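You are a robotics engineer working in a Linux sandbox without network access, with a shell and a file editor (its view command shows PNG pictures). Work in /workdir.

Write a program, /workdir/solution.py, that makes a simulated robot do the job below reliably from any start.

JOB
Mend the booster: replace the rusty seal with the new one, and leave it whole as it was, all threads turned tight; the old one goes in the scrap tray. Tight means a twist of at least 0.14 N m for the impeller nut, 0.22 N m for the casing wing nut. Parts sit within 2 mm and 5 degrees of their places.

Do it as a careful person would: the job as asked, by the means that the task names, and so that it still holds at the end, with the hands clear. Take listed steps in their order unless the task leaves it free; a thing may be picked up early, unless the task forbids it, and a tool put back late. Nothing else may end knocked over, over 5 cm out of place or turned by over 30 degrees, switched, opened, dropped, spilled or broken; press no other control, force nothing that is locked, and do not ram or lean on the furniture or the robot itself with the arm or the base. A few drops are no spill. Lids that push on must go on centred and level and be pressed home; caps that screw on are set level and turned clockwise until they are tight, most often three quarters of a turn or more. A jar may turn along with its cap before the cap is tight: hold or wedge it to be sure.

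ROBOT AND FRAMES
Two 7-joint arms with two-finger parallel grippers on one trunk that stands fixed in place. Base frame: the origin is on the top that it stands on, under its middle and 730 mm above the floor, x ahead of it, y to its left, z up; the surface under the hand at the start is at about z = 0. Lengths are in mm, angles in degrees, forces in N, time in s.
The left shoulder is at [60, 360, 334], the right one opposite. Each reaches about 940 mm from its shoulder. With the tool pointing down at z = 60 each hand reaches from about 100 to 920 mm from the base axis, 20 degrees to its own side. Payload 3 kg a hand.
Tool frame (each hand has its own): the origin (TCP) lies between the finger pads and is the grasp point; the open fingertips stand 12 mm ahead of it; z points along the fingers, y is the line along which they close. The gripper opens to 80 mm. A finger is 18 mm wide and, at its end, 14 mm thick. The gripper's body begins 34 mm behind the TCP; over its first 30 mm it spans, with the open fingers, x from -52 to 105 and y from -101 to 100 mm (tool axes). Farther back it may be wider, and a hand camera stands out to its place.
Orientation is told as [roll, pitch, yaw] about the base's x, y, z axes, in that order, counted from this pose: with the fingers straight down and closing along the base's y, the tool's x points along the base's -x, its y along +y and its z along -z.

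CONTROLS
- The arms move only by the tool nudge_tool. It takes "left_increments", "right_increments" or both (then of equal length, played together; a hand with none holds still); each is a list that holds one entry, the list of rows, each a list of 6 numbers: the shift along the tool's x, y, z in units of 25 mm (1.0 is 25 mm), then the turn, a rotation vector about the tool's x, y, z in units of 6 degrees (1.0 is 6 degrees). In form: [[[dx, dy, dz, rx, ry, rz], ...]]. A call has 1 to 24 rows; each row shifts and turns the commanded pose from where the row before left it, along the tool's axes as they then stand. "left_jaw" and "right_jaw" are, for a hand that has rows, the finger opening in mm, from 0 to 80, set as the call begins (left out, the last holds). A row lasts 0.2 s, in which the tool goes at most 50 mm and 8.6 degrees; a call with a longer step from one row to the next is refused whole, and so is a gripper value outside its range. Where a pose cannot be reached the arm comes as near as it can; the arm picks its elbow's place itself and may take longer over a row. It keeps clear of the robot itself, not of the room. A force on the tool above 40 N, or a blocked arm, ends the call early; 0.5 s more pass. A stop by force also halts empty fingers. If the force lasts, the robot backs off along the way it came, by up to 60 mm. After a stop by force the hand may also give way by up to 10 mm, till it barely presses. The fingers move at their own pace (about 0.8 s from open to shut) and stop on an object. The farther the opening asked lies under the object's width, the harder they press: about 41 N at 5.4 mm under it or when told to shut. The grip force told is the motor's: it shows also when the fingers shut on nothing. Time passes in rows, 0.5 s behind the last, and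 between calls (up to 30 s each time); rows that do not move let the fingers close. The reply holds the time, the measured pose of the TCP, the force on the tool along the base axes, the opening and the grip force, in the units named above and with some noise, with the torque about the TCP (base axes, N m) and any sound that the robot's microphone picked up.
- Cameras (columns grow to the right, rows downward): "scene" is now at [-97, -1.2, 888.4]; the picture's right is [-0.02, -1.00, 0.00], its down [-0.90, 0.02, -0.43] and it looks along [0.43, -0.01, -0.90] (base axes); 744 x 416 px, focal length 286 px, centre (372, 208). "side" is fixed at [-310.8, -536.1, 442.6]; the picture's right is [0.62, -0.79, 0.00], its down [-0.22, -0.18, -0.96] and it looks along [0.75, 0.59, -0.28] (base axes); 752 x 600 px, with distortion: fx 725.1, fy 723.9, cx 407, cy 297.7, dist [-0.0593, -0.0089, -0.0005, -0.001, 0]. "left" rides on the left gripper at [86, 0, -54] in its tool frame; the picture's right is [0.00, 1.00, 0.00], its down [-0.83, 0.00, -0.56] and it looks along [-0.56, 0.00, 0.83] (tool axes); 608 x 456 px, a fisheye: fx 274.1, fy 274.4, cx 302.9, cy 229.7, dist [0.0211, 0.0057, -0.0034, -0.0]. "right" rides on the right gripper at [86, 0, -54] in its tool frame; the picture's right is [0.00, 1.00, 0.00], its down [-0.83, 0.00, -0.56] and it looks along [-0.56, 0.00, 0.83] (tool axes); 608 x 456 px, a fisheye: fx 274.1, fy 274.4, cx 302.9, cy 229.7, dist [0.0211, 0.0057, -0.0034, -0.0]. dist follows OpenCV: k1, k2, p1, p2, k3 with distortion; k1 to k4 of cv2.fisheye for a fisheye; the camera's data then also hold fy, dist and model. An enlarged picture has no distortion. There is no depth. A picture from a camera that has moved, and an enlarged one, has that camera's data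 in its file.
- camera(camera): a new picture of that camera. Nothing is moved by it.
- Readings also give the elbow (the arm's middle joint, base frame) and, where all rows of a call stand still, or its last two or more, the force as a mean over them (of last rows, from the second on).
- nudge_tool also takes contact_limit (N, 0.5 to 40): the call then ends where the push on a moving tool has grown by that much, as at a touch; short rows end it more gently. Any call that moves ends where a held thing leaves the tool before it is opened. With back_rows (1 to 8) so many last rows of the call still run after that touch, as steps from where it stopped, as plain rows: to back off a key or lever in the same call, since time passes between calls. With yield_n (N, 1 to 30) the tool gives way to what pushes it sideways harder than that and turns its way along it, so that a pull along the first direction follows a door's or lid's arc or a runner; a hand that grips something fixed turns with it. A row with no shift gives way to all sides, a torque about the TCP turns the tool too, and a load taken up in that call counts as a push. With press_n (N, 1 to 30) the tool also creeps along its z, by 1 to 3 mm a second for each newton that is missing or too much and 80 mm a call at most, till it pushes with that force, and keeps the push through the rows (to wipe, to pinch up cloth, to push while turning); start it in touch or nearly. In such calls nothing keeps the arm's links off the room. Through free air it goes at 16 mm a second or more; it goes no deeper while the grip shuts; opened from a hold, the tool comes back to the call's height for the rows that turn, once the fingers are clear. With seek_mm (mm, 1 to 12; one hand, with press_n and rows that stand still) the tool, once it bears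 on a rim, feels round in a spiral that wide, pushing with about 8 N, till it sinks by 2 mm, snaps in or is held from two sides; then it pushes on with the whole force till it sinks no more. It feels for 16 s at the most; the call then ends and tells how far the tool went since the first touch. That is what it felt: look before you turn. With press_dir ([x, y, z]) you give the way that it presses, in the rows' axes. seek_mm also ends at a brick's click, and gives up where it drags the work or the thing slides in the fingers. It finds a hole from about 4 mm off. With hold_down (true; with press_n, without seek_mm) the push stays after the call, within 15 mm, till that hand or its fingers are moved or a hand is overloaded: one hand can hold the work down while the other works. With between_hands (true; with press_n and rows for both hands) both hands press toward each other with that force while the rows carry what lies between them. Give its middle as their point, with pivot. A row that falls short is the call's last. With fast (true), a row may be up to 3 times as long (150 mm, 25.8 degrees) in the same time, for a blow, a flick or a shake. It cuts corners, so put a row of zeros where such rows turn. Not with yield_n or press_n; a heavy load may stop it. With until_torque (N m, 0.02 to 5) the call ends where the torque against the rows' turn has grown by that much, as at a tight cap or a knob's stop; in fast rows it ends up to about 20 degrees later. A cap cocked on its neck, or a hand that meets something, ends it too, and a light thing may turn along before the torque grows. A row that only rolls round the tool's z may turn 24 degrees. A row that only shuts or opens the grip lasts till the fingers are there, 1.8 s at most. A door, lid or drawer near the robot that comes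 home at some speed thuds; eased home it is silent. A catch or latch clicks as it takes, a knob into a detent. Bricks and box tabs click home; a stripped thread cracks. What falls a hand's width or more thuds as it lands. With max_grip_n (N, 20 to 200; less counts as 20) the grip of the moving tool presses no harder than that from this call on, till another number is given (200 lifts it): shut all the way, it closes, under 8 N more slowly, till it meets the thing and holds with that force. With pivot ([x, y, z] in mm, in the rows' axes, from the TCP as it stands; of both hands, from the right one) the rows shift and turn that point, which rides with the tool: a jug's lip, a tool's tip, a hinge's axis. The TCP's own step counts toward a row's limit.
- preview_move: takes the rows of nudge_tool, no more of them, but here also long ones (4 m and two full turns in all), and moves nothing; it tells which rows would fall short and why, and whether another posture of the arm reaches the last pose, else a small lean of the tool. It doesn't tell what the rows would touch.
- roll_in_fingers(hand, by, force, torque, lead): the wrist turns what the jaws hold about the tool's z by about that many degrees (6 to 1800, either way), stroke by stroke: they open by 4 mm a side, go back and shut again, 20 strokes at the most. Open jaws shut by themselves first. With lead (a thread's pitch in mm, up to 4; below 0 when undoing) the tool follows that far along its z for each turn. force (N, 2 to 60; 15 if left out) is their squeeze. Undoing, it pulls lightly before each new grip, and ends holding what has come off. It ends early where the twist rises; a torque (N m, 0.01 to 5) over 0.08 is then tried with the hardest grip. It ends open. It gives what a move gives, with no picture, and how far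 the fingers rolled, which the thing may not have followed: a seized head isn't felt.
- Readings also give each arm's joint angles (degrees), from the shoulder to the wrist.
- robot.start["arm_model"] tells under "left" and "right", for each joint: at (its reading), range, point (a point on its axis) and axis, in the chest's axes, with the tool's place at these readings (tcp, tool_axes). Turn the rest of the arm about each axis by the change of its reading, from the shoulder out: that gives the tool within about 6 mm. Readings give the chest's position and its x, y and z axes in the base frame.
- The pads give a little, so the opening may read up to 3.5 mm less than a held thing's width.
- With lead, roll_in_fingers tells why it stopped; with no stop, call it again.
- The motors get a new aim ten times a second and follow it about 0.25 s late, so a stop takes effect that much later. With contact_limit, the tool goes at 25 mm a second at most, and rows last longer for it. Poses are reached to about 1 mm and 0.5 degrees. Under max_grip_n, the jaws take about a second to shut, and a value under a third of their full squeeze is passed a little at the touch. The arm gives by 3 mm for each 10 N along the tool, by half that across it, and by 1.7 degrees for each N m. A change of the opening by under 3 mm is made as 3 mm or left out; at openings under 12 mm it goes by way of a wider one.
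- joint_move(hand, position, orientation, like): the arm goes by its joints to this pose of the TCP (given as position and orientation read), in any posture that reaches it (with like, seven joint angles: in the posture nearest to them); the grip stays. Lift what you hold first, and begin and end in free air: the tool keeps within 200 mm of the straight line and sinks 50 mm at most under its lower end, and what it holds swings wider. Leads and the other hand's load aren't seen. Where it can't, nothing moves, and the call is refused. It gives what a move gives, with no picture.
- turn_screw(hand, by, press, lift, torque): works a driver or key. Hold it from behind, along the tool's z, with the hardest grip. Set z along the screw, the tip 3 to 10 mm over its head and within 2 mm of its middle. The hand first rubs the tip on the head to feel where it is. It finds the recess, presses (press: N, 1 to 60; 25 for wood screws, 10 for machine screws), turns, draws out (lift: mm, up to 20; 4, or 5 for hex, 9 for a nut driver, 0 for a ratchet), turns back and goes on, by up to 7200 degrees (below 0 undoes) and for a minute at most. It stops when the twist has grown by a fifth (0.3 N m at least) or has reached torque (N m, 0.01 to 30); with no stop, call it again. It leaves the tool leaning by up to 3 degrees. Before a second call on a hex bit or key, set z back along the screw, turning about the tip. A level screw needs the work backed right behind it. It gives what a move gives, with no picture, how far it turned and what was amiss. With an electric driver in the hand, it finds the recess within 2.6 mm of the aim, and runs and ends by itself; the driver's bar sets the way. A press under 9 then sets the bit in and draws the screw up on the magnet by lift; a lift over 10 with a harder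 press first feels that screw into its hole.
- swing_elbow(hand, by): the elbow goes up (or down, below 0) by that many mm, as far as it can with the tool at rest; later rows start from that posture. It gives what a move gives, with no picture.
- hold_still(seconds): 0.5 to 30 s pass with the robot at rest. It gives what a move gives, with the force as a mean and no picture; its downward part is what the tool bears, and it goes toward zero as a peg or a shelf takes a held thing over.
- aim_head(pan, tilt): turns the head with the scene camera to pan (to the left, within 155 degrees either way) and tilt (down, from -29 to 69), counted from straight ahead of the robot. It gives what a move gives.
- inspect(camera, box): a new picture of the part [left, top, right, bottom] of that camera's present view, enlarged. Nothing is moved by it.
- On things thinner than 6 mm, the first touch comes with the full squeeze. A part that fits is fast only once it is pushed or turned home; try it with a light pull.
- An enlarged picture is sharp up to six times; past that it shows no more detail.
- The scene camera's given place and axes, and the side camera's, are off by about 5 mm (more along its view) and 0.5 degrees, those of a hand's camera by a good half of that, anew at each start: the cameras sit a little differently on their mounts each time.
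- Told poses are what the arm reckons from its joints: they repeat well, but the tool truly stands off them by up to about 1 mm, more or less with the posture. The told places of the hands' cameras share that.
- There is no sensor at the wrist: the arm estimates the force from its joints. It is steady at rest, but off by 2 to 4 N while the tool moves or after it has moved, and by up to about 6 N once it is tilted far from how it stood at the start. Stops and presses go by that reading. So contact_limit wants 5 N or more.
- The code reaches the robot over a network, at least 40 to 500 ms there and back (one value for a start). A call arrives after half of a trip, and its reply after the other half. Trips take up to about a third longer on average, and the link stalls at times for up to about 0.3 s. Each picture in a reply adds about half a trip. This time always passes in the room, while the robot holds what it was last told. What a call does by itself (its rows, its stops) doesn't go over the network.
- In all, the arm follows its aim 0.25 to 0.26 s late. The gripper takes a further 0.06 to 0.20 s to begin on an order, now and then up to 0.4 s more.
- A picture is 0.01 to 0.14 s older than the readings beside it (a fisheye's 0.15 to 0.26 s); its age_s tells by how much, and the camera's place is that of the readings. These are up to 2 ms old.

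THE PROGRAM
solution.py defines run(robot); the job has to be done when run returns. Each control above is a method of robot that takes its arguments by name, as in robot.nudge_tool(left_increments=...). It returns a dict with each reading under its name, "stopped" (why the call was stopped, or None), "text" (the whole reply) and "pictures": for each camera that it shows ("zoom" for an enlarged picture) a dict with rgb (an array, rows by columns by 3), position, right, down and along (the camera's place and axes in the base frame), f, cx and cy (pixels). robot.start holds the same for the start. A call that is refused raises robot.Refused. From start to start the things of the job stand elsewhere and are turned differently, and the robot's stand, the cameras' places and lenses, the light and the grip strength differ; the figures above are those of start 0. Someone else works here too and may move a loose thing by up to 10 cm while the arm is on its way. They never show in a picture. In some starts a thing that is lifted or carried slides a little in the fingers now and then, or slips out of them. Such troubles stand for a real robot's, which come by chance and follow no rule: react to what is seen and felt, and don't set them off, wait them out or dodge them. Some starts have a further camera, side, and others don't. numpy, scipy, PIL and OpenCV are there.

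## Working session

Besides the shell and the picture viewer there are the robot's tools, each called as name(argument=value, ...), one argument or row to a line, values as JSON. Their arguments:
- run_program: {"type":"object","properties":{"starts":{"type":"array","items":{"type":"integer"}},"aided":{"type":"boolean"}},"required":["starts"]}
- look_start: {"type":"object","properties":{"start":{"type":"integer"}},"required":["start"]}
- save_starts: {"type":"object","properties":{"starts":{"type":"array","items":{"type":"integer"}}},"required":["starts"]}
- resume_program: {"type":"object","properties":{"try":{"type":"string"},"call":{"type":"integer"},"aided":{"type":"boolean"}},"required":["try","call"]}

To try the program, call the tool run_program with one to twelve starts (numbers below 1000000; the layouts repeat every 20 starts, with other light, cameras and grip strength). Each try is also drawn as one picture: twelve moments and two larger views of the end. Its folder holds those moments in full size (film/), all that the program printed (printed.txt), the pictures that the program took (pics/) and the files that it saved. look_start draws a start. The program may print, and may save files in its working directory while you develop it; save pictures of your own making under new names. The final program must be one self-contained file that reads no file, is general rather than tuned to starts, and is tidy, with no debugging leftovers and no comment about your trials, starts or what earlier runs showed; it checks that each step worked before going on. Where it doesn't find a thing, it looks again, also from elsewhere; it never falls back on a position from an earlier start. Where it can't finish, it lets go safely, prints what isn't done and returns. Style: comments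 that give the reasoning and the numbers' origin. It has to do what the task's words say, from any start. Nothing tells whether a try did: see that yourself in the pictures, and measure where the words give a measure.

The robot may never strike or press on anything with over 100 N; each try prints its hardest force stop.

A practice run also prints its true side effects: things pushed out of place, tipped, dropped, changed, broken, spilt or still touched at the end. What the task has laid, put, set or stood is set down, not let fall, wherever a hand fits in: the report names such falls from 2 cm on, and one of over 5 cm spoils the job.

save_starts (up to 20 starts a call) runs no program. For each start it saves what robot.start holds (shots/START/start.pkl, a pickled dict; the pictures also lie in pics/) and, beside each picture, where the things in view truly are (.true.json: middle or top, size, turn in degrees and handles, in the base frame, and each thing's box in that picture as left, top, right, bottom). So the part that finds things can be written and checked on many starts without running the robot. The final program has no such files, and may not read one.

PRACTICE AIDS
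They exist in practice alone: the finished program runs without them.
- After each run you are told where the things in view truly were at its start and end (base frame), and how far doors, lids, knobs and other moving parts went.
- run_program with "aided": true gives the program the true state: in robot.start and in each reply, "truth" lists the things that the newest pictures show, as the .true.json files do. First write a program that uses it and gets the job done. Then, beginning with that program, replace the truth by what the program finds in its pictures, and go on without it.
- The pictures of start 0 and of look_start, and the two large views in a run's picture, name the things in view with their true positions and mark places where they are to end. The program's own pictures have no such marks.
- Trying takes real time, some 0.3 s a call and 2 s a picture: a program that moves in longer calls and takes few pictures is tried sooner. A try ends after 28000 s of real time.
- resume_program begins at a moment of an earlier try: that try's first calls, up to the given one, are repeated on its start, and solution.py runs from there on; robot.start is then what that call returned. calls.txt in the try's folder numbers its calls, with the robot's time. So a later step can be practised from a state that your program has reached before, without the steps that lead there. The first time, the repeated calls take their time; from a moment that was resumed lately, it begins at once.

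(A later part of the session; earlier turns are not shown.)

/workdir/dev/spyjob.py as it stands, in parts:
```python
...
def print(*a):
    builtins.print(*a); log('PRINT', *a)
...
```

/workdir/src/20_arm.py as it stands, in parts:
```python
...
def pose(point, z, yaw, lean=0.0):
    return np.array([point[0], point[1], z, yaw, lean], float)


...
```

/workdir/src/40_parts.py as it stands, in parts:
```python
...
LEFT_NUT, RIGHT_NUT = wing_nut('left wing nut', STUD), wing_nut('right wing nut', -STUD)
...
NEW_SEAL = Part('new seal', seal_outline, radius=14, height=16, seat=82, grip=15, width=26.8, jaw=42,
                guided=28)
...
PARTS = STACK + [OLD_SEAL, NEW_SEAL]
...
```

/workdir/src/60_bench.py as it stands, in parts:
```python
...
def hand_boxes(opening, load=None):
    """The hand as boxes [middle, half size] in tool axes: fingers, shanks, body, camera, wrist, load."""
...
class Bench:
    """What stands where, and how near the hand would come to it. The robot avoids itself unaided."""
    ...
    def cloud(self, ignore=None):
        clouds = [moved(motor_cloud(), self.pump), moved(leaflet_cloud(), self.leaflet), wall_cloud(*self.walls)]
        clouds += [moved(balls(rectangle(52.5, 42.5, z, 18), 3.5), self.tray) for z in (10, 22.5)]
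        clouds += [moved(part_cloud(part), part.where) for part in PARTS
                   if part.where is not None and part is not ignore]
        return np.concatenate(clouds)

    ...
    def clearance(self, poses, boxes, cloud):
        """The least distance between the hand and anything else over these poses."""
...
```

```bash
cd /workdir && cat > /tmp/dbg.py <<'E'
import sys; sys.path.insert(0,'/workdir/dev')
from off import *
import pickle
def load(f):
    st=pickle.load(open(f,'rb'))
    b=Bench(np.array([60,-360.])); b.pump,b.tray,b.leaflet,b.walls=st['pump'],st['tray'],st['leaflet'],st['walls']
    for p,(w,h) in zip(PARTS,st['parts']): p.where,p.home=w,h
    return b
for s,f,part in ((221,'install_new_seal',NEW_SEAL),(234,'install_new_seal',NEW_SEAL),(235,'install_left_wing_nut',LEFT_NUT)):
    b=load(f'/workdir/runs/028_start{s}/state_{f}.pkl'); print(s,part.where,part.home,b.leaflet)
    for lean in (0,12,24,35):
        sin=math.sin(math.radians(lean))
        print(lean,' '.join('%3.0f'%b.clearance([pose(part.where,part.grip+9.5*sin,y,lean)],hand_boxes(part.jaw),b.cloud(part)) for y in range(-120,240,15)))
E
python3 /tmp/dbg.py; grep -v inspect runs/028_start235/log.txt | sed -n '/STEP install left/,$p' | cut -c1-200; grep -A8 "STEP remove left" runs/028_start235/log.txt | cut -c1-150;  grep "FIT.*left wing\|true.*420" runs/028_start235/log.txt | cut -c1-200
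```

```text
221 [ 379.82 -132.28    0.      0.      0.      0.  ] None [485.03  37.95   0.    -5.     0.     0.  ]
0 -11 -11  -6  -8  -8 -11 -10 -10 -10 -11 -11 -11 -11 -11  -1  -8  -7  -0   2 -10 -10 -11 -11 -11
12 -13 -11 -13 -14 -10 -11 -10 -10 -10 -11 -11 -11 -11 -11  -2 -11 -12  -8  -6 -14 -13 -13 -11 -11
24 -14 -12 -13 -14 -10 -11 -14 -10 -11 -11 -11 -11 -11  -4  -3 -14 -14 -14 -10 -14 -14 -14 -14 -14
35 -14 -14 -21 -15 -11 -11 -14 -11 -11 -11 -11 -11 -10  -4  -6 -14 -14 -14 -14 -14 -14 -14 -14 -14
234 [428.31 174.86   0.     0.     0.     0.  ] None [504.97 170.79   0.    -7.     0.     0.  ]
0 -12 -10 -10 -13 -14 -14 -14 -14  -1   3 -10 -14 -13 -10 -10 -13 -14 -14 -14 -14  -9  -8 -10 -11
12 -14 -14  -9 -12 -10 -14 -14 -14 -10  -5 -10 -14 -14  -9 -14 -14 -14 -14 -14 -14 -14 -14 -14 -14
24 -14 -14 -13  -3   0 -10 -14 -14 -14 -10 -10 -14 -14 -11 -14 -14 -14 -14 -14 -14 -14 -14 -14 -14
35 -14 -14 -14   1   2  -9 -15 -14 -14 -20 -14 -19 -14 -20 -15 -14 -14 -19 -33 -40 -41 -34 -20 -14
235 [ 419.75 -254.74    0.   -119.85    0.      0.  ] [ 420.  -255.    14.5   60.     0. ] [387.17  71.18   0.    -2.     0.     0.  ]
0  15   2   3   4  21   1  -5   0   6  -3  -5  11  33  47  44  31  23   1  -5   0   6  -3  -5  11
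12  18  -4 -12  -5   7 -13 -10  -0   6   1   1  23  44  59  65  54  42  18   2   2   6  -3 -11   2
24 -14 -14 -14 -14  -5 -14 -12  -2   7   2  13  36  56  70  74  65  54  34  11   4   6  -3 -14 -14
35 -14 -14 -14 -14 -12 -14 -14  -4   7   6  25  48  68  81  85  71  63  41  18   5   6 -14 -23 -14
STEP install left wing nut 688
  #689 preview every row is in reach
  #690 t1188 nudge r 1  [305.4, -18.4, 214.6] [0.0, -0.1, 90.8] F [2.8, 0.8, -1.4] Mz -0.07 op 38.7 g 0.0 q [39, -12, 16, 150, 5, 40, -40] el [57, -333, 660]  
  #691 preview every row is in reach
  #692 t1190 nudge r 8  [420.9, -255.3, 214.6] [0.0, -0.2, 120.3] F [2.3, 0.4, -2.5] Mz 0.12 op 38.7 g 0.0 q [28, -19, -13, 158, -6, 41, -100] el [43, -390, 659]  
FIT fit15 left wing nut [ 420.35 -254.31    0.   -138.89    0.      0.  ] share 0.73 guess [  0.6   0.4   0.  -19.    0.    0. ] true [ 420. -254.    0. -139.    0.    0.]
PRINT Stopped: the hand has no room to take the left wing nut. Not done: put on the left wing nut, tighten the right wing nut, tighten the left wing nut
  #694 t1192 nudge r 4  [420.2, -254.8, 329.8] [0.0, -0.2, 120.2] F [2.0, 0.5, -2.4] Mz -0.03 op 38.7 g 0.1 q [28, -31, -11, 149, -6, 62, -99] el [-15, -418, 647]  
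STEP remove left wing nut 29
  #30 preview every row is in reach
  #31 preview every row is in reach
  #32 preview every row is in reach
  #33 t46 nudge r 18  [420.1, -256.1, 214.9] [0.0, -0.2, 120.1] F [1.3, 0.4, 0.1] Mz 0.09 op 80.0 g 0.0 q [67, -31, -55, 157, -34, 48, -79] el [76, -4
  #34 inspect right
BARE [ 420. -255.    0.] True
  #35 t48 swing r 0 hand=right by=200 [420.1, -255.9, 215.0] [0.0, -0.2, 120.0] F [1.6, -1.5, -1.6] Mz 0.2 op 80.0 g 0.1 q [43, -22, -29, 158, -15, 42
  #36 preview every row is in reach
FIT pump left wing nut [304.93  98.08 126.75 -89.05   0.     0.  ] share 0.83 guess [  0.3  -0.1  -0.2 -89.6   0.    0. ] true [305.  98. 127. -90.   0.   0.]
FIT fit15 left wing nut [ 420.35 -254.31    0.   -138.89    0.      0.  ] share 0.73 guess [  0.6   0.4   0.  -19.    0.    0. ] true [ 420. -254.    0. -139.    0.    0.]
```

```bash
cd /workdir; wc -l src/*.py dev/*.py; cat src/10_head.py src/20_arm.py
```

```text
   52 src/10_head.py
  177 src/20_arm.py
  272 src/30_vision.py
  135 src/40_parts.py
   46 src/50_coarse.py
   96 src/60_bench.py
  268 src/70_hand.py
  334 src/80_job.py
  123 dev/base.py
   36 dev/devtools.py
    5 dev/ed.py
    2 dev/full.py
   12 dev/mont.py
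   64 dev/off.py
   62 dev/spyjob.py
   50 dev/t10.py
   17 dev/t11.py
   13 dev/t12.py
   22 dev/t13.py
   22 dev/t20.py
   32 dev/t21.py
   51 dev/t9.py
   18 dev/tw.py
 1909 total
"""Replace the rusty shaft seal of the booster pump.

The leaflet shows the stack on the upright motor: seal, spacer, impeller and impeller nut on the
shaft, and the casing over them, held by two wing nuts. The pump is fixed to the bench, so the right
arm does all the work and the left one keeps out of its way.

Lengths are in mm, angles in degrees, forces in N and torques in N m, in the base frame unless said
otherwise. A hand's pose is [x, y, z, yaw, lean]. A thing's `where` is [x, y, z, yaw, tilt about x,
tilt about y], taken at the middle of its foot. The parts' sizes were measured in enlarged pictures.
"""
import math
from dataclasses import dataclass
from typing import Callable

import cv2
import numpy as np
from scipy.optimize import least_squares
from scipy.spatial.transform import Rotation


class Trouble(Exception):
    """A step can't be finished."""


class Mishap(Trouble):
    """A step went wrong in a way that another try may mend."""


def spin(degrees):
    """Rotation about the vertical."""
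    c, s = math.cos(math.radians(degrees)), math.sin(math.radians(degrees))
    return np.array([[c, -s, 0.0], [s, c, 0.0], [0.0, 0.0, 1.0]])


def wrap(degrees, period=360.0):
    """The equivalent angle that lies nearest to zero."""
    return (degrees + period / 2) % period - period / 2


def gap(a, b):
    """Distance seen from above."""
    return math.hypot(a[0] - b[0], a[1] - b[1])


def bearing(origin, point):
    return math.degrees(math.atan2(point[1] - origin[1], point[0] - origin[0]))


def upright(point, z=0.0, yaw=0.0):
    return np.array([point[0], point[1], z, yaw, 0.0, 0.0])


# ------------------------------------------------------------------ the arms

DOWN = np.diag([-1.0, 1.0, -1.0])  # tool axes at roll = pitch = yaw = 0
FINGERTIP = 12.4  # the fingertips' lead over the TCP
WRIST = 207.0  # behind the TCP
FOLDED = 305.0  # with the wrist nearer to its shoulder, seen from above, the elbow swings out and down
TRAVEL = 215.0  # TCP height at which the casing, 62 below it, passes 18 over the studs
STILL = [[0.0] * 6]  # a row that doesn't move


def tool_axes(yaw, lean=0.0):
    """Tool axes as columns. A positive lean moves the wrist toward the camera's side."""
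    return spin(yaw) @ DOWN @ Rotation.from_euler('y', -lean, degrees=True).as_matrix()


def pose(point, z, yaw, lean=0.0):
    return np.array([point[0], point[1], z, yaw, lean], float)


def backed(target, distance):
    """The pose drawn back along its own fingers."""
    return target - np.append(tool_axes(*target[3:])[:, 2] * distance, [0, 0])


def aloft(target):
    """The pose drawn back to the travelling height."""
    return backed(target, max(TRAVEL - target[2], 0) / math.cos(math.radians(target[4])))


def between(start, targets, step, turn):
    """Poses from `start` through the targets, at most `step` mm and `turn` degrees apart."""
    poses = []
    for target in targets:
        change = target - start
        count = math.ceil(max(np.linalg.norm(change[:3]) / step, np.linalg.norm(change[3:]) / turn))
        poses += [start + change * (i + 1) / count for i in range(count)]
        start = target
    return poses or [start]


class Arm:
    """One arm. Rows are relative to a commanded pose that can't be read, so it is tracked in `aim`."""

    def __init__(self, robot, side):
        self.robot, self.side = robot, side
        self.shoulder = np.array(robot.start['arm_model'][side]['point'][0][:2])
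        self.aim = np.zeros(5)
        self.read(robot.start)
        self.rebase()

    def read(self, reply):
        self.position = np.array(reply[self.side + '_position'], float)
        angles = reply[self.side + '_orientation']
        self.axes = Rotation.from_euler('xyz', angles, degrees=True).as_matrix() @ DOWN
        self.force = np.array(reply[self.side + '_ft_force'], float)
        self.twist = reply[self.side + '_moment'][2]
        self.opening = reply[self.side + '_opening']
        self.elbow = np.array(reply[self.side + '_elbow'], float)
        self.joints = reply[self.side + '_joint angles']
        self.stop = reply['stopped'] or ''

    def measured(self):
        closing = self.axes[:, 1]
        yaw = math.degrees(math.atan2(-closing[0], closing[1]))
        yaw = self.aim[3] + wrap(yaw - self.aim[3])  # yaw counts on past 180, as the wrist does
        return np.array([*self.position, yaw, -math.degrees(math.asin(self.axes[2, 0]))])

    def rebase(self):
        """Take the measured pose for the commanded one: true in free air and after a stop."""
        self.aim, self.aim_axes = self.measured(), self.axes

    def middle_yaw(self, point):
        """The hand's yaw over a point when the last joint is mid-range; it has 164 either way."""
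        return bearing(self.shoulder, point) + 45

    def span(self, there):
        """From the shoulder to the wrist, seen from above."""
        return gap(backed(there, WRIST), self.shoulder)

    def rows(self, poses):
        rows, axes, place = [], self.aim_axes, self.aim[:3]
        for there in poses:
            turned = tool_axes(*there[3:])
            turn = Rotation.from_matrix(axes.T @ turned).as_rotvec(degrees=True)
            rows.append([*(axes.T @ (there[:3] - place) / 25), *(turn / 6)])
            axes, place = turned, there[:3]
        return np.array(rows).tolist()

    def play(self, rows, jaw=None, **options):
        """Send rows, 24 to a call. False if they were cut short."""
        if jaw is not None:
            options[self.side + '_jaw'] = float(np.clip(jaw, 0, 80))
        for i in range(0, len(rows), 24):
            options[self.side + '_increments'] = [rows[i:i + 24]]
            reply = self.robot.nudge_tool(**options)
            self.read(reply)
            if 'out of reach' in reply['text'] and not self.stop:
                self.stop = 'out of reach'
            if "on the row's line" in self.stop:  # a touch; it is only ever sought straight ahead
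                ahead = self.aim_axes @ rows[i][:3] / np.linalg.norm(rows[i][:3])
                self.aim[:3] += ahead * (ahead @ (self.position - self.aim[:3]))
            elif self.stop:
                self.rebase()
            if self.stop:
                return False
        return True

    def go(self, *targets, step=40.0, rest=0, jaw=None, **options):
        """Move through the poses and stand for `rest` rows. False if stopped on the way."""
        rows = self.rows(between(self.aim, targets, step, 7.5))  # a row may turn by 8.6
        arrived = self.play(rows + STILL * rest, jaw, **options)
        if arrived:
            self.aim, self.aim_axes = targets[-1].copy(), tool_axes(*targets[-1][3:])
        return arrived

    def twirl(self, *moves, jaw=None, lead_in=(), **options):
        """Moves (rows, turn, rise) along the fingers' own axis, about which a row may turn by 24."""
        rows = [[0.0, 0.0, -rise / count / 25, 0.0, 0.0, -turn / count / 6]
                for count, turn, rise in moves for _ in range(count)]
        arrived = self.play([*lead_in, *np.array(rows).tolist()], jaw, **options)
        if arrived:
            _, turn, rise = np.sum(moves, axis=0)
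            self.aim = self.aim + [*(-rise * self.aim_axes[:, 2]), turn, 0]
            self.aim_axes = self.aim_axes @ spin(-turn)
        return arrived

    def settle(self, target):
        """Go to a near pose in free air and take out the tracking's drift."""
        for _ in range(3):
            if not self.go(target, step=10, rest=1):
                return False
            self.trim(0.7)
            if np.abs(self.position - target[:3]).max() < 0.4:
                break
        return True

    def trim(self, gain):
        """In free air, put a share of the miss down to drift; the rest is the arm's scatter of 0.3 mm."""
        self.aim[:3] += gain * (self.position - self.aim[:3])

    def raised(self, rise):
        return self.aim + [0, 0, rise, 0, 0]

    def jaws(self, opening):
        self.play(STILL, opening)

    def raise_elbow(self):
        """Turning strokes work the elbow sideways, and the forearm would sweep where it isn't expected."""
        aside = (spin(-bearing(self.shoulder, self.position))[:2, :2] @ (self.elbow[:2] - self.shoulder))[1]
        if abs(aside) > 50:
            self.read(self.robot.swing_elbow(hand=self.side, by=200))

    def untwist(self):
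        """With the upper arm upright, joints 1 and 3 can wind against each other unseen."""
        self.raise_elbow()
        turn = Rotation.from_matrix(tool_axes(*self.aim[3:]) @ DOWN).as_euler('xyz', degrees=True)
        for _ in range(3):
            if abs(self.joints[2]) < 45:
                return
            like = np.array(self.joints) + np.clip(self.joints[2], -50, 50) * np.array([1, 0, -1, 0, 0, 0, 0])
            try:
                self.read(self.robot.joint_move(hand=self.side, position=self.aim[:3].tolist(),
                                                orientation=turn.tolist(), like=like.tolist()))
            except self.robot.Refused:
                return  # a wound posture still works; it only leaves less range
            self.rebase()

    def can_reach(self, *targets):
        """The robot's own verdict on a way; it knows its joints, its trunk and the other arm."""
        poses = between(self.aim, targets, 10, 3)
        if min(map(self.span, poses)) < min(FOLDED, self.span(self.aim) - 1):
            return False
        poses = [poses[round(i)] for i in np.linspace(len(poses) - 1, 0, 24, endpoint=False)[::-1]]
        reply = self.robot.preview_move(**{self.side + '_increments': [self.rows(poses)]})
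        return 'every row is in reach' in reply['text']
```

```bash
cd /workdir; cat src/60_bench.py src/70_hand.py
```

```text
# ------------------------------------------------------------------ keeping clear

def hand_boxes(opening, load=None):
    """The hand as boxes [middle, half size] in tool axes: fingers, shanks, body, camera, wrist, load."""
    half = opening / 2
    boxes = [[(0, 0, 2), (9.5, half + 14.5, 10.4)], [(0, 0, -21), (11, half + 27, 13)],
             [(0, 0, -67), (52, 101, 33)], [(79, 0, -62), (26, 16, 26)], [(0, 0, -155), (62, 62, 55)]]
    if load:
        boxes.append([(0, 0, load.grip - load.height / 2), (load.radius, load.radius, load.height / 2)])
    return np.array(boxes)


def balls(strokes, radius):
    points = strokes.mean(1)
    return np.column_stack([points, np.full(len(points), radius)])


def moved(cloud, where):
    return np.column_stack([placed(cloud[:, :3], where), cloud[:, 3]])


def motor_cloud():
    """Base plate, motor, terminal box, lugs, studs and shaft, as balls [x, y, z, radius]."""
    cloud = [balls(rectangle(58, 58, 5, 10), 6), balls(line((0, 0, 82), (0, 0, SHAFT_TOP - 6), 6), 6)]
    cloud += [balls(circle(37, z, count=24), 10) for z in (15, 30, 45, 60, 75)]
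    cloud += [balls(line((58, -14, z), (58, 14, z), 3), 14) for z in (35, 55)]
    for side in (-STUD, STUD):
        cloud += [balls(line((0, 0.7 * side, 72), (0, 1.1 * side, 72), 3), 11),
                  balls(line((0, side, 80), (0, side, STUD_TOP), 10), 4)]
    return np.concatenate(cloud)


def part_cloud(part):
    if part is CASING:
        return np.concatenate([balls(circle(31, z, count=20), 10) for z in (10, 35)] + [
            balls(circle(11, 60, count=8), 9), balls(line((0, -65, 37), (0, 65, 37), 10), 11),
            balls(line((-30, 0, 29), (-55, 0, 29), 3), 17)])
    return np.concatenate([balls(circle(part.radius - 4, z, count=12), 4) for z in (4, part.height - 4)])


def leaflet_cloud():
    """Its face and the prop behind; the balls' size covers the head camera's error as well."""
    return np.concatenate([balls(line((x, -210, z), (x, 210, z), 28), 14) for z in range(0, 266, 15)
                           for x in (0.577 * z, 193 - 0.15 * z)])


def wall_cloud(ahead, left):
    """Balls so large that they are flat, set 25 nearer for the head camera's error."""
    return np.array([[ahead + 1e5, 0, 0, 1e5 + 25], [0, left + 1e5, 0, 1e5 + 25]])


class Bench:
    """What stands where, and how near the hand would come to it. The robot avoids itself unaided."""

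    def __init__(self, shoulder):
        self.shoulder = shoulder
        self.pump = self.tray = self.leaflet = self.walls = None

    def cloud(self, ignore=None):
        clouds = [moved(motor_cloud(), self.pump), moved(leaflet_cloud(), self.leaflet), wall_cloud(*self.walls)]
        clouds += [moved(balls(rectangle(52.5, 42.5, z, 18), 3.5), self.tray) for z in (10, 22.5)]
        clouds += [moved(part_cloud(part), part.where) for part in PARTS
                   if part.where is not None and part is not ignore]
        return np.concatenate(clouds)

    def holds(self, point):
        """True for the part of the bench that belongs to this job; other work lies farther off."""
        return point[0] > 40 and (point[:2] < self.walls).all() and gap(point, self.pump) < 490

    def clearance(self, poses, boxes, cloud):
        """The least distance between the hand and anything else over these poses."""
        least = np.inf
        for there in poses:
            axes = tool_axes(*there[3:])
            outside = np.abs(((cloud[:, :3] - there[:3]) @ axes)[:, None] - boxes[:, 0]) - boxes[:, 1]
            distances = np.linalg.norm(np.maximum(outside, 0), axis=2).min(1)
            # The wrist's bend lies 88 toward the shoulder, 135 to each side.
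            for side in (-60, 0, 60):
                bend = there[:3] - WRIST * axes[:, 2] + spin(bearing(there, self.shoulder)) @ [88, side, 0]
                distances = np.minimum(distances, np.linalg.norm(cloud[:, :3] - bend, axis=1) - 75)
            least = min(least, (distances - cloud[:, 3]).min())
        return least

    def free_spots(self, part):
        """Places with room for a part, the handiest first."""
        cloud = self.cloud(part)
        # The casing is tall enough to stand in the hand's way, which is 101 long to each side.
        shunned = [self.tray, NEW_SEAL.where] if part is CASING else []
        spots = [spot for spot in BENCH + grid(600, 15)
                 if self.holds(spot) and spot[0] > 140 and 330 < gap(spot, self.shoulder) < 760
                 and (np.linalg.norm(cloud[:, :2] - spot[:2], axis=1) - cloud[:, 3]).min() > part.radius + 35
                 and all(where is None or gap(spot, where) > 170 for where in shunned)]
        handy = self.shoulder + [360, 100]
        return sorted(spots, key=lambda spot: gap(spot, self.pump) + 1.5 * gap(spot, handy))


# ------------------------------------------------------------------ finding and handling

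SEEN = 0.55  # share of an outline on edges from which a part counts as found
MARGIN = 6.0  # between the hand and anything that it isn't meant to touch


class Hand:
    """Finds, takes and sets down parts with the right arm.

    `hold` is the held part's foot in the tool's axes, then the part's yaw less the hand's, and the
    lean at which the part hangs upright.
    """

    def __init__(self, robot):
        self.robot = robot
        self.arm = Arm(robot, 'right')
        self.camera = HandCamera(robot, self.arm)
        self.bench = Bench(self.arm.shoulder)
        self.held = self.hold = None

    # -- moving

    def move(self, *targets, **options):
        """As Arm.go, with an eye on the held part: without it the fingers shut further."""
        arrived, part = self.arm.go(*targets, **options), self.held
        if part and self.arm.opening < part.width - 3:
            self.held, part.where = None, upright(self.arm.position)
            raise Mishap(f'the {part.name} slipped out of the fingers')
        return arrived

    def rise(self):
        if self.arm.aim[2] < TRAVEL - 5 and not self.move(aloft(self.arm.aim)):
            raise Mishap(f'the arm was stopped as it rose ({self.arm.stop})')

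    def travel(self, target, jaw=None):
        arm = self.arm
        self.rise()
        arm.untwist()
        way = self.way(aloft(target), hand_boxes(max(arm.opening, jaw or 0), self.held), self.bench.cloud())
        if way is None:
            raise Mishap('the hand finds no free way')
        if not self.move(*way, target, rest=1, jaw=jaw):
            raise Mishap(f'the arm was stopped on its way ({arm.stop})')
        arm.trim(0.6)

    def way(self, target, boxes, cloud):
        """Up, across and down along the fingers; by way of the pump, or higher, if need be."""
        start, end = aloft(self.arm.aim), aloft(target)
        over_pump = pose(self.bench.pump, TRAVEL, (start[3] + end[3]) / 2)
        higher = [pose(there, 300, *there[3:]) for there in (start, end)]  # over the leaflet
        least = min(0, self.bench.clearance([start], boxes, cloud) - 1)
        for detour in ([], [over_pump], higher):
            way = [start, *detour, end, target]
            if self.bench.clearance(between(start, way, 20, 12), boxes, cloud) > least and self.arm.can_reach(*way):
                return way
        return None

    def choose(self, targets, opening, load=None, ignore=None, margin=MARGIN):
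        """The first of the poses that the hand can get to without touching anything, or None."""
        boxes, cloud = hand_boxes(opening, load), self.bench.cloud(ignore)
        for target in targets:
            if (self.arm.span(target) >= FOLDED and self.bench.clearance([target], boxes, cloud) >= margin
                    and self.way(target, boxes, cloud)):
                return target
        return None

    def yaws(self, point, phase=0.0, period=15.0, best=None):
        """The hand's yaws over a point that equal `phase`; first those near `best`, or easy for the wrist."""
        middle = self.arm.middle_yaw(point)
        yaws = middle + wrap(phase - middle, period) + np.arange(-360, 361, period)
        best = middle if best is None else best
        return sorted(yaws[abs(yaws - middle) <= 150], key=lambda yaw: abs(yaw - best))

    def hover(self, point):
        """Go where the camera sees a point of the bench, as nearly over it as can be."""
        places = [point[:2] + (self.bench.pump[:2] - point[:2]) * share for share in (0, 0.25, 0.5, 0.75, 1)]
        # The camera looks back under the hand, so it should be on the side away from the pump.
        outward = bearing(point, self.bench.pump)
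        targets = (pose(place, TRAVEL, yaw) for place in places
                   for yaw in sorted(self.yaws(place, period=30), key=lambda yaw: abs(wrap(yaw - outward)))[:6])
        target = self.choose(targets, self.arm.opening, self.held)
        if target is None:
            raise Trouble('there is no free place to look from')
        self.travel(target)

    # -- finding

    def sight(self, part, guess, reach, turn):
        """Look closely for a part near a guess, from where the hand is. Returns its pose or None."""
        view = self.camera.look(guess[:3] + [0, 0, part.height / 2], part.radius + reach + 10)
        where, share = fit(view, part, guess, grid(reach, 0.5), 0.5, turn)
        return where if share >= SEEN else None

    def scan(self, part, middle):
        """Look for a part within 110 of a place. That picture is coarse, so each likeness is checked."""
        self.hover(middle)
        view = self.camera.look(middle[:3], part.radius + 120)
        shifts = grid(110, 1.8)
        known = [other.where for other in PARTS if other is not part and other.where is not None]
        for _ in range(3):
            for where in known:
                shifts = shifts[np.linalg.norm(middle[:2] + shifts[:, :2] - where[:2], axis=1) > 18]
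            likeness, share = fit(view, part, middle, shifts, 1.8, 180)
            where = self.sight(part, likeness, 5, 15) if share > SEEN else None
            if where is not None:
                return where
            known = [likeness]
        return None

    def find(self, part):
        """Look where the part was last seen, and then ever farther round that place."""
        last = part.where
        self.hover(last)
        where = self.sight(part, upright(last, 0, last[3]), 15, 30)
        for offset in sorted(grid(690, 115), key=np.linalg.norm):
            middle = upright(last[:3] + offset, 0, last[3])
            if where is None and self.bench.holds(middle):
                where = self.scan(part, middle)
        if where is None:
            raise Trouble(f"the {part.name} isn't to be seen standing anywhere")
        part.where = where

    def find_tray(self):
        """Look where the tray was, and then round that place."""
        last = self.bench.tray
        for offset in sorted(grid(150, 100), key=np.linalg.norm):
            self.hover(last[:3] + offset)
            score, where = spot_tray(self.camera.look(last[:3] + offset, 190), last[:3] + offset, 130)
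            if score > 0.5:
                self.bench.tray = where
                return
        raise Trouble("the scrap tray isn't to be seen")

    # -- taking

    def grips(self, part):
        """Poses for taking a part off the bench: upright ones first, then ever more leaning."""
        where = part.where
        for lean in (0, 12, 24, 35, 40):
            # The fingertips' corner dips, and so does the camera's, at (105, -57) in the tool's axes.
            sin, cos = math.sin(math.radians(lean)), math.cos(math.radians(lean))
            height = max(part.grip + 9.5 * sin, 105 * sin - 57 * cos + 3)
            # Taken as it was set down, a round part goes back turned as it was.
            for yaw in self.yaws(where, where[3], part.period or 15, None if part.home is None else part.home[3]):
                yield pose(where, where[2] + height, yaw, lean)

    def grasp(self, part, target):
        """Come down round a part whose place is known, and shut. True if it is in the fingers."""
        arm = self.arm
        if not (arm.settle(backed(target, min(part.height, 25) + FINGERTIP + 3 - min(part.grip, 15)))
                and arm.go(target, step=3, contact_limit=8)):
            return False
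        arm.jaws(0)
        if abs(arm.opening - part.width) > 2:
            arm.jaws(part.jaw)
            return False
        hand = arm.measured()
        offset = (part.where[:3] - hand[:3]) @ tool_axes(*hand[3:])
        self.hold = np.array([offset[0], 0.0, offset[2], part.where[3] - hand[3], hand[4]])
        self.held, part.where = part, None
        return True

    def take(self, part):
        """Take a part off the bench, with the hand upright.

        From a cramped place it is first fetched out with a leaning hand. It may be moved at any
        time, so the hand looks again on its way down.
        """
        for _ in range(7):
            self.find(part)
            target = self.choose(self.grips(part), part.jaw, ignore=part)
            if target is None:
                raise Trouble(f'the hand has no room to take the {part.name}')
            if target[4]:
                self.reserve(part)
            else:
                part.home = target
            self.travel(backed(target, 50), jaw=part.jaw)
            where = self.sight(part, part.where, 4, 10)
            if where is None:
                continue
            target[:2], target[3] = where[:2], target[3] + wrap(where[3] - part.where[3], 180)
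            part.where = where
            if self.grasp(part, target):
                if not target[4]:
                    return
                self.park()
        raise Trouble(f"the {part.name} couldn't be taken")

    # -- holding

    def carried(self):
        """Where the held part should be."""
        hand = self.arm.measured()
        foot = hand[:3] + tool_axes(*hand[3:]) @ self.hold[:3]
        return upright(foot, foot[2], hand[3] + self.hold[3])

    def bring(self, where, yaw, tilt=0.0):
        """The hand's pose that puts the held part's foot at `where`."""
        lean = self.hold[4] + tilt
        return np.array([*(where[:3] - tool_axes(yaw, lean) @ self.hold[:3]), yaw, lean])

    def slide(self):
        """How far the held part's outline lies from where it should, in mm across the camera's view."""
        part, expected = self.held, self.carried()
        view = self.camera.look(expected[:3] + [0, 0, part.grip * 0.6], part.radius + 12)
        ahead, closing, up = spin(self.arm.aim[3]).T
        # Between the pads it can shift, swing about their line, and turn about its own axis.
        swing = np.array([*np.cross(closing, -part.grip * up) * math.radians(1), 0, *closing[:2]])
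        strokes = outline_at(view, part, expected)
        starts = [expected + swing * tilt + [0, 0, 0, turn, 0, 0] for tilt in (-8, 0, 8)
                  for turn in (range(-30, 31, 6) if part.side else (0,))]
        best = search(view, strokes, starts, grid(5, 0.5) @ [ahead, up, up], 0.4)[0][1]
        freedom = [[*ahead, 0, 0, 0], [*closing * 0.5, 0, 0, 0], [*up, 0, 0, 0], swing * 3,
                   [0, 0, 0, 3 if part.period else 0, 0, 0]]
        where, share = refine(view, strokes, best, freedom)
        expected[3] = where[3]
        found, due = (view.project(placed(strokes, there).mean(1)) for there in (where, expected))
        return where, share, np.sqrt(((found - due) ** 2).sum(1).mean()) / view.scale(where[:3])

    # -- setting down

    def set_down(self, target):
        """Lower the held part till it touches, with the hand near that pose; let go and draw back."""
        self.travel(backed(target, 25))
        if self.move(target + [0, 0, 6, 0, 0], step=3, contact_limit=8):
            self.move(target - [0, 0, 4, 0, 0], step=1, contact_limit=6)
        foot = self.carried()
        self.release(upright(foot, 0, foot[3]))

    def release(self, where):
        part, self.held = self.held, None
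        part.where = where
        self.arm.jaws(part.jaw)
        self.arm.go(backed(self.arm.aim, 30), step=15)
        self.arm.rebase()

    def is_bare(self, spot, radius):
        """True if nothing over 4 mm wide lies there; the cracks between the planks are narrower."""
        view = self.camera.look(spot, radius + 10)
        x, y = np.meshgrid(*[np.arange(-radius, radius, 1.5)] * 2)
        wood = sample(view.paint('wood'), view.project(spot + np.dstack([x, y, 0 * x])))
        other = (wood < 0.5) & (np.hypot(x, y) < radius)
        return cv2.erode(other.astype(np.uint8), np.ones((3, 3), np.uint8)).sum() < 6

    def reserve(self, part):
        """Find a part a home: bare wood where the upright hand has room to spare."""
        refused = []
        for spot in self.bench.free_spots(part):
            if any(gap(spot, other) < 40 for other in refused):
                continue
            targets = (pose(spot, part.grip, yaw) for yaw in self.yaws(spot, period=20)[:9])
            home = self.choose(targets, part.jaw, load=part, ignore=part, margin=15)
            if home is None:
                continue
            self.hover(spot)
            if self.is_bare(spot, part.radius + 15):
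                part.home = home
                return
            refused.append(spot)
        raise Trouble(f'there is no free place for the {part.name}')

    def park(self):
        part = self.held
        if part.home is None:
            self.reserve(part)
        self.set_down(self.bring(upright(part.home), part.home[3]))
```

```bash
cd /workdir; cat src/80_job.py
```

```text
# ------------------------------------------------------------------ the job

PUSH = 28.0  # a push fit takes up to 25 N; the robot stops at 40
GIVE = 0.3  # mm that the arm yields along the tool for each N
LOWEST = 102.0  # for the TCP over the shaft: below it the camera's bracket meets a stud
TRAY_FLOOR = 4.0
TURNS = 5.5  # that a nut runs freely; both threads have about six
DOUBT = 0.21  # N m: the twist's reading scatters by 0.07, and this is three times that
SHUT = (4, 0, 0)  # a twirl's wait for the fingers: 0.8 s


class Job(Hand):
    """The work on the pump."""

    # -- getting to know the bench

    def survey(self):
        """With both arms out of the way, the head camera shows roughly where everything is."""
        left, bench = Arm(self.robot, 'left'), self.bench
        left.go(pose(left.aim, max(left.aim[2], 400), 0), pose((450, 380), 540, 0))
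        self.arm.go(pose(self.arm.aim, max(self.arm.aim[2], 400), 0), pose((470, -400), 480, 0), jaw=80)
        self.robot.aim_head(pan=0, tilt=64)
        head = View(self.robot.camera(camera='scene')['pictures']['scene'])
        head.learn_wood()
        bench.pump, bench.leaflet, bench.tray = spot_pump(head)[1], spot_leaflet(head)[1], spot_tray(head)[1]
        bench.walls, NEW_SEAL.where = spot_walls(head), spot_seal(head)[1]

    def measure_pump(self):
        """Views all round the pump give its place and the hand camera's mounting error together."""
        bench, views = self.bench, []
        self.arm.go(pose(bench.pump, 400, 45), pose(bench.pump, 260, 90), rest=1)
        self.camera.learn_wood()
        view = self.camera.look(bench.pump[:3] + [0, 0, 135], 100)
        starts = [upright(bench.pump, 0, yaw) for yaw in range(-12, 13, 3)]
        rough = search(view, closed_pump(), starts, grid(35, 1), 1.0)[0][1]
        for shift, z, yaw in (((0, 0), 178, 90), ((0, 0), 178, 0), ((0, 0), 178, 180),
                              ((0, 55), 190, 90), ((-45, -15), 215, 90), ((45, -15), 215, 90)):
            if not self.arm.go(pose(rough[:2] + shift, z, yaw), rest=1):
                raise Trouble(f'the arm was stopped over the pump ({self.arm.stop})')
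            views.append(self.camera.look(rough[:3] + [0, 0, 137], 85))
        self.camera.error, pump, shares = calibrate(views, closed_pump(), rough)
        if np.median(shares) < SEEN:
            raise Trouble("the pump couldn't be measured")
        # The head camera's error shifts all that it saw alike.
        for where in (bench.leaflet, bench.tray, NEW_SEAL.where):
            where[:2] += pump[:2] - bench.pump[:2]
        bench.pump = pump
        for part in STACK + [OLD_SEAL]:
            part.where = self.seat(part)

    def seat(self, part):
        pump = self.bench.pump
        return upright(pump[:3] + spin(pump[3]) @ [0, part.side, 0], part.seat, pump[3])

    def work_yaw(self, part):
        """The studs must pass beside the hand's body; with the casing, the camera must see both lugs."""
        return self.bench.pump[3] + (0 if part is CASING else 90)

    def on_pump(self, part):
        """Look whether a part is on its shaft or stud, and note its height and yaw there."""
        seat = self.seat(part)
        above = pose(seat, max(SHAFT_TOP, part.seat + part.height) + 32, self.work_yaw(part))
        if gap(self.arm.aim, seat) < 3 and self.arm.aim[2] > above[2] - 8:
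            self.arm.go(above, rest=1, jaw=part.jaw)
        else:
            self.travel(above, jaw=part.jaw)
        view = self.camera.look(seat[:3] + [0, 0, part.height], part.radius + 22)
        lifts = np.outer(np.arange(-2, STUD_TOP - part.seat, 0.5), [0, 0, 1])
        where, share = fit(view, part, seat, lifts, 0.5, 180 if part.pitch else 0)
        if share < 0.45:  # less than on the bench, as the shaft hides some of it
            return False
        # The picture tells heights to about a millimetre; the finer check is by touch.
        part.where = upright(seat, where[2] if where[2] > part.seat + 2.5 else part.seat, where[3])
        return True

    def is_seated(self, part):
        return self.on_pump(part) and part.where[2] == part.seat

    # -- nuts

    def grip_nut(self, nut, offset):
        """Grip a nut on its thread, with the wrist about `offset` degrees from the middle of its range."""
        yaw = self.arm.middle_yaw(nut.where) + offset
        target = pose(nut.where, nut.where[2] + nut.grip, yaw + wrap(nut.where[3] - yaw, nut.period))
        self.arm.go(backed(target, 30))
        if not self.grasp(nut, target):
            raise Mishap(f"the {nut.name} couldn't be gripped")

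    def stroke(self, nut, turn, **options):
        """Shut the fingers and turn, following the thread."""
        wait = [SHUT] if self.arm.opening > nut.width + 4 else []
        return self.arm.twirl(*wait, (math.ceil(abs(turn) / 23), turn, nut.pitch * turn / 360), (1, 0, 0),
                              jaw=0, **options)

    def regrip(self, nut, foot, turn):
        """Open, and roll the hand back round a nut whose foot is at that height."""
        arm = self.arm
        target = pose(self.seat(nut), max(foot, nut.seat) + nut.grip, arm.aim[3])
        lift = 5 if nut.side else 0  # for the fingers' shanks to pass over the casing's inlet
        shift = arm.rows([target + [0, 0, lift, 0, 0]])
        arm.aim, arm.aim_axes = target + [0, 0, lift, 0, 0], tool_axes(target[3])
        if not arm.twirl((3, 0, 0), (math.ceil(abs(turn) / 23), turn, 0), (2, 0, -lift),
                         jaw=nut.jaw, lead_in=shift):
            self.release(upright(target, foot))
            raise Mishap(f'the fingers were stopped at the {nut.name}')
        arm.trim(0.6)

    def is_fast(self):
        """A light pull. The arm gives some 3 mm for 10 N, so on a threaded nut the hand stays behind."""
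        before = self.arm.position[2]
        self.arm.twirl((2, 0, 3.5), (1, 0, 0))
        return self.arm.position[2] - before < 2.2

    def unscrew(self, nut):
        """Half a turn brings wings and flats back as they stood, so that is the length of a stroke."""
        foot, end = nut.where[2], self.arm.middle_yaw(nut.where) + 90
        self.grip_nut(nut, -30)
        for _ in range(24):
            turn = end - self.arm.aim[3]
            self.stroke(nut, turn)
            foot += 0.85 * nut.pitch * turn / 360  # the nut lags in the fingers
            if foot > nut.seat + 3.8 * nut.pitch and not self.is_fast():
                return
            self.regrip(nut, foot, -180)
        self.release(self.seat(nut))
        raise Trouble(f"the {nut.name} doesn't come off")

    def start_thread(self, nut):
        """Set the held nut on its thread and turn it till it takes. Returns how far it has turned."""
        arm = self.arm
        turn = arm.middle_yaw(self.seat(nut)) - 90 - arm.aim[3]
        for _ in range(3):
            self.lower(nut.seat + 3 * nut.pitch, 6)
            self.stroke(nut, turn)
            if self.is_fast():
                return -turn
            arm.twirl((math.ceil(-turn / 23), -turn, 0))
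        raise Mishap(f"the {nut.name} doesn't take its thread")

    def drive(self, nut, free, twist):
        """Turn the held nut down, fast for the `free` degrees and then in steps, till that twist is felt.

        The robot's own torque stop is set off by a fast stroke's noise, so it serves only as a guard.
        """
        arm, foot = self.arm, self.carried()[2]
        end = arm.middle_yaw(self.seat(nut)) - 90
        for _ in range(150):
            if arm.aim[3] < end + 2:
                self.regrip(nut, foot, 180)
            before = arm.aim[3]
            self.stroke(nut, -min(max(free, 8), before - end), until_torque=0.7)
            free -= before - arm.aim[3]
            foot -= nut.pitch * (before - arm.aim[3]) / 360
            # The impeller nut's flats force the fingers apart at about 0.45 N m, and then turn no more.
            if arm.twist > twist or arm.opening > nut.width + 1.2:
                break
        else:
            self.release(self.seat(nut))
            raise Trouble(f"the {nut.name} doesn't get tight")
        self.release(self.seat(nut))
        if not self.is_seated(nut):
            raise Mishap(f'the {nut.name} binds before it is down')

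    def tighten(self, nut):
        if not self.is_seated(nut):
            raise Trouble(f"the {nut.name} isn't on its seat")
        self.grip_nut(nut, 40)
        self.drive(nut, 0, nut.tight + DOUBT)

    # -- taking apart

    def take_off(self, part):
        """Take a part that `on_pump` has just seen off its shaft or stud."""
        if part.pitch:
            self.unscrew(part)
            return
        if not self.grasp(part, pose(part.where, part.where[2] + part.grip, self.arm.aim[3])):
            raise Mishap(f"the {part.name} couldn't be gripped")
        if not self.move(self.arm.raised(STUD_TOP + 3 - self.carried()[2]), step=4):
            self.release(self.carried())
            raise Mishap(f"the {part.name} doesn't come off")

    def remove(self, part):
        """Get a part off the pump and standing on the bench."""
        if part.home is None:
            self.reserve(part)
        if self.on_pump(part):
            self.take_off(part)
            self.park()
        else:
            self.find(part)

    def tray_poses(self, part):
        """Poses for setting a part on the tray's floor; close to the shoulder the hand has to lean."""
        tray = self.bench.tray
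        for tilt in (0, 12, 20, 28):
            dip = part.radius * math.sin(math.radians(tilt))  # of its rim, from which it rocks upright
            for shift in sorted(grid(30, 10), key=np.linalg.norm):
                spot = tray[:3] + spin(tray[3]) @ shift + [0, 0, TRAY_FLOOR + dip]
                yield from (self.bring(spot, yaw, tilt) for yaw in self.yaws(spot, tray[3]))

    def scrap(self, part):
        """Stand the old seal in the tray, and see that it is there."""
        if self.on_pump(part):
            self.take_off(part)
        else:
            self.take(part)
        self.find_tray()
        target = self.choose(self.tray_poses(part), part.jaw, load=part, margin=4)
        if target is None:
            raise Trouble('the hand has no room at the scrap tray')
        self.set_down(target)
        self.find_tray()
        where = self.sight(part, upright(self.bench.tray, TRAY_FLOOR), 42, 0)
        if where is None:
            raise Mishap(f"the {part.name} isn't to be seen in the tray")
        part.where = where

    # -- putting together

    def present(self, part):
        """Fetch a part and hold it squarely, 3 over the studs' tips."""
        over = upright(self.seat(part), STUD_TOP + 3, self.bench.pump[3])
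        self.take(part)
        yaw = self.work_yaw(part)
        if part is CASING:  # it has to face as it did
            yaw = self.yaws(over, over[3] - self.hold[3], 360)[0]
        elif part.pitch:  # for a long first stroke
            yaw = self.arm.middle_yaw(over) + 140
        self.travel(self.bring(over + [0, 0, 5, 0, 0, 0], yaw))
        where, share, slide = self.slide()
        if share < 0.45 or slide > 1.3:
            raise Mishap(f'the {part.name} has slid in the fingers')
        self.arm.settle(self.bring(over, yaw))

    def lower(self, depth, force):
        """Slide the held part down to that height of its foot. Returns how far short it stops."""
        self.move(self.arm.raised(depth - self.carried()[2] - GIVE * force), step=1.5, contact_limit=force)
        return self.carried()[2] - depth

    def press_home(self, part, force):
        """Push on a part's top with the fingertips. Returns how far over its seat it then stands."""
        arm = self.arm
        above = pose(self.seat(part), *arm.aim[2:4])
        arm.go(above, rest=2, jaw=16)  # the shaft is 12 thick
        touch = part.seat + part.height + FINGERTIP
        arm.go(pose(above, touch - GIVE * force, above[3]), step=1.5, rest=2, contact_limit=force + 2)
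        short = arm.position[2] - touch
        arm.go(above, step=10)
        arm.rebase()
        return short

    def push_on(self, part):
        """Slide the held part down its shaft or studs, and press it home if it is a tight fit."""
        depth = max(part.seat, LOWEST + GIVE * PUSH - part.grip)
        if self.lower(depth, 7) > 1 and self.carried()[2] < SHAFT_TOP - 3:  # else it stands on the tip
            self.lower(depth, PUSH)
        short = self.carried()[2] - part.seat
        if short > part.guided:
            raise Mishap(f"the {part.name} doesn't go on")
        self.release(self.carried())
        for force in (PUSH, PUSH + 4, PUSH + 8):
            if short > 0.9:
                short = self.press_home(part, force)
        if short > 1.5 or not self.is_seated(part):  # of the 2 mm allowed, 0.5 is left to the measurement
            raise Mishap(f"the {part.name} doesn't go home")

    def install(self, part):
        if part.where[2] > 50 and self.on_pump(part):  # left askew by the last try
            self.remove(part)
        self.present(part)
        if not part.pitch:
            self.push_on(part)
            return
        turned = self.start_thread(part)
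        # One wing nut alone would tilt the casing, so the first is only run up snug for now.
        self.drive(part, 360 * TURNS - turned, DOUBT if part is RIGHT_NUT else part.tight + DOUBT)

    # -- the whole

    def empty_hand(self):
        if self.held:
            self.move(self.arm.raised(max(STUD_TOP + 3 - self.carried()[2], 0)), step=4)
            self.park()

    def persist(self, step, part):
        """Do a step; after a mishap set down what is in the hand and begin it again."""
        for _ in range(5):
            try:
                self.empty_hand()
                step(part)
                return
            except Mishap as mishap:
                print(f'Trying again: {mishap}.')
                last = mishap
        raise Trouble(last)

    def plan(self):
        steps = [('find', self.find, NEW_SEAL)]
        steps += [('take off', self.remove, part) for part in STACK]
        steps += [('scrap', self.scrap, OLD_SEAL)]
        steps += [('put on', self.install, part) for part in [NEW_SEAL] + STACK[::-1]]
        return steps + [('tighten', self.tighten, nut) for nut in (RIGHT_NUT, LEFT_NUT)]

    def withdraw(self):
        """Set down whatever is still held, and lift the hand clear."""
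        try:
            self.empty_hand()
        except Trouble as trouble:
            print(f'Not set aside: {trouble}.')
        if self.held:  # then on whatever lies under it
            self.arm.go(self.arm.raised(-self.carried()[2] - 3), step=3, contact_limit=8)
            if self.arm.stop != 'out of reach':
                self.release(self.carried())
        self.arm.go(aloft(self.arm.aim), pose(aloft(self.arm.aim), 330, self.arm.aim[3]))


def mend(job):
    steps = job.plan()
    try:
        job.survey()
        job.measure_pump()
        job.find_tray()
        while steps:
            job.persist(*steps[0][1:])
            steps.pop(0)
        print('The booster is mended.')
    except Trouble as trouble:
        print(f'Stopped: {trouble}. Not done: ' + ', '.join(f'{verb} the {part.name}' for verb, _, part in steps))
    job.withdraw()


def run(robot):
    mend(Job(robot))
```

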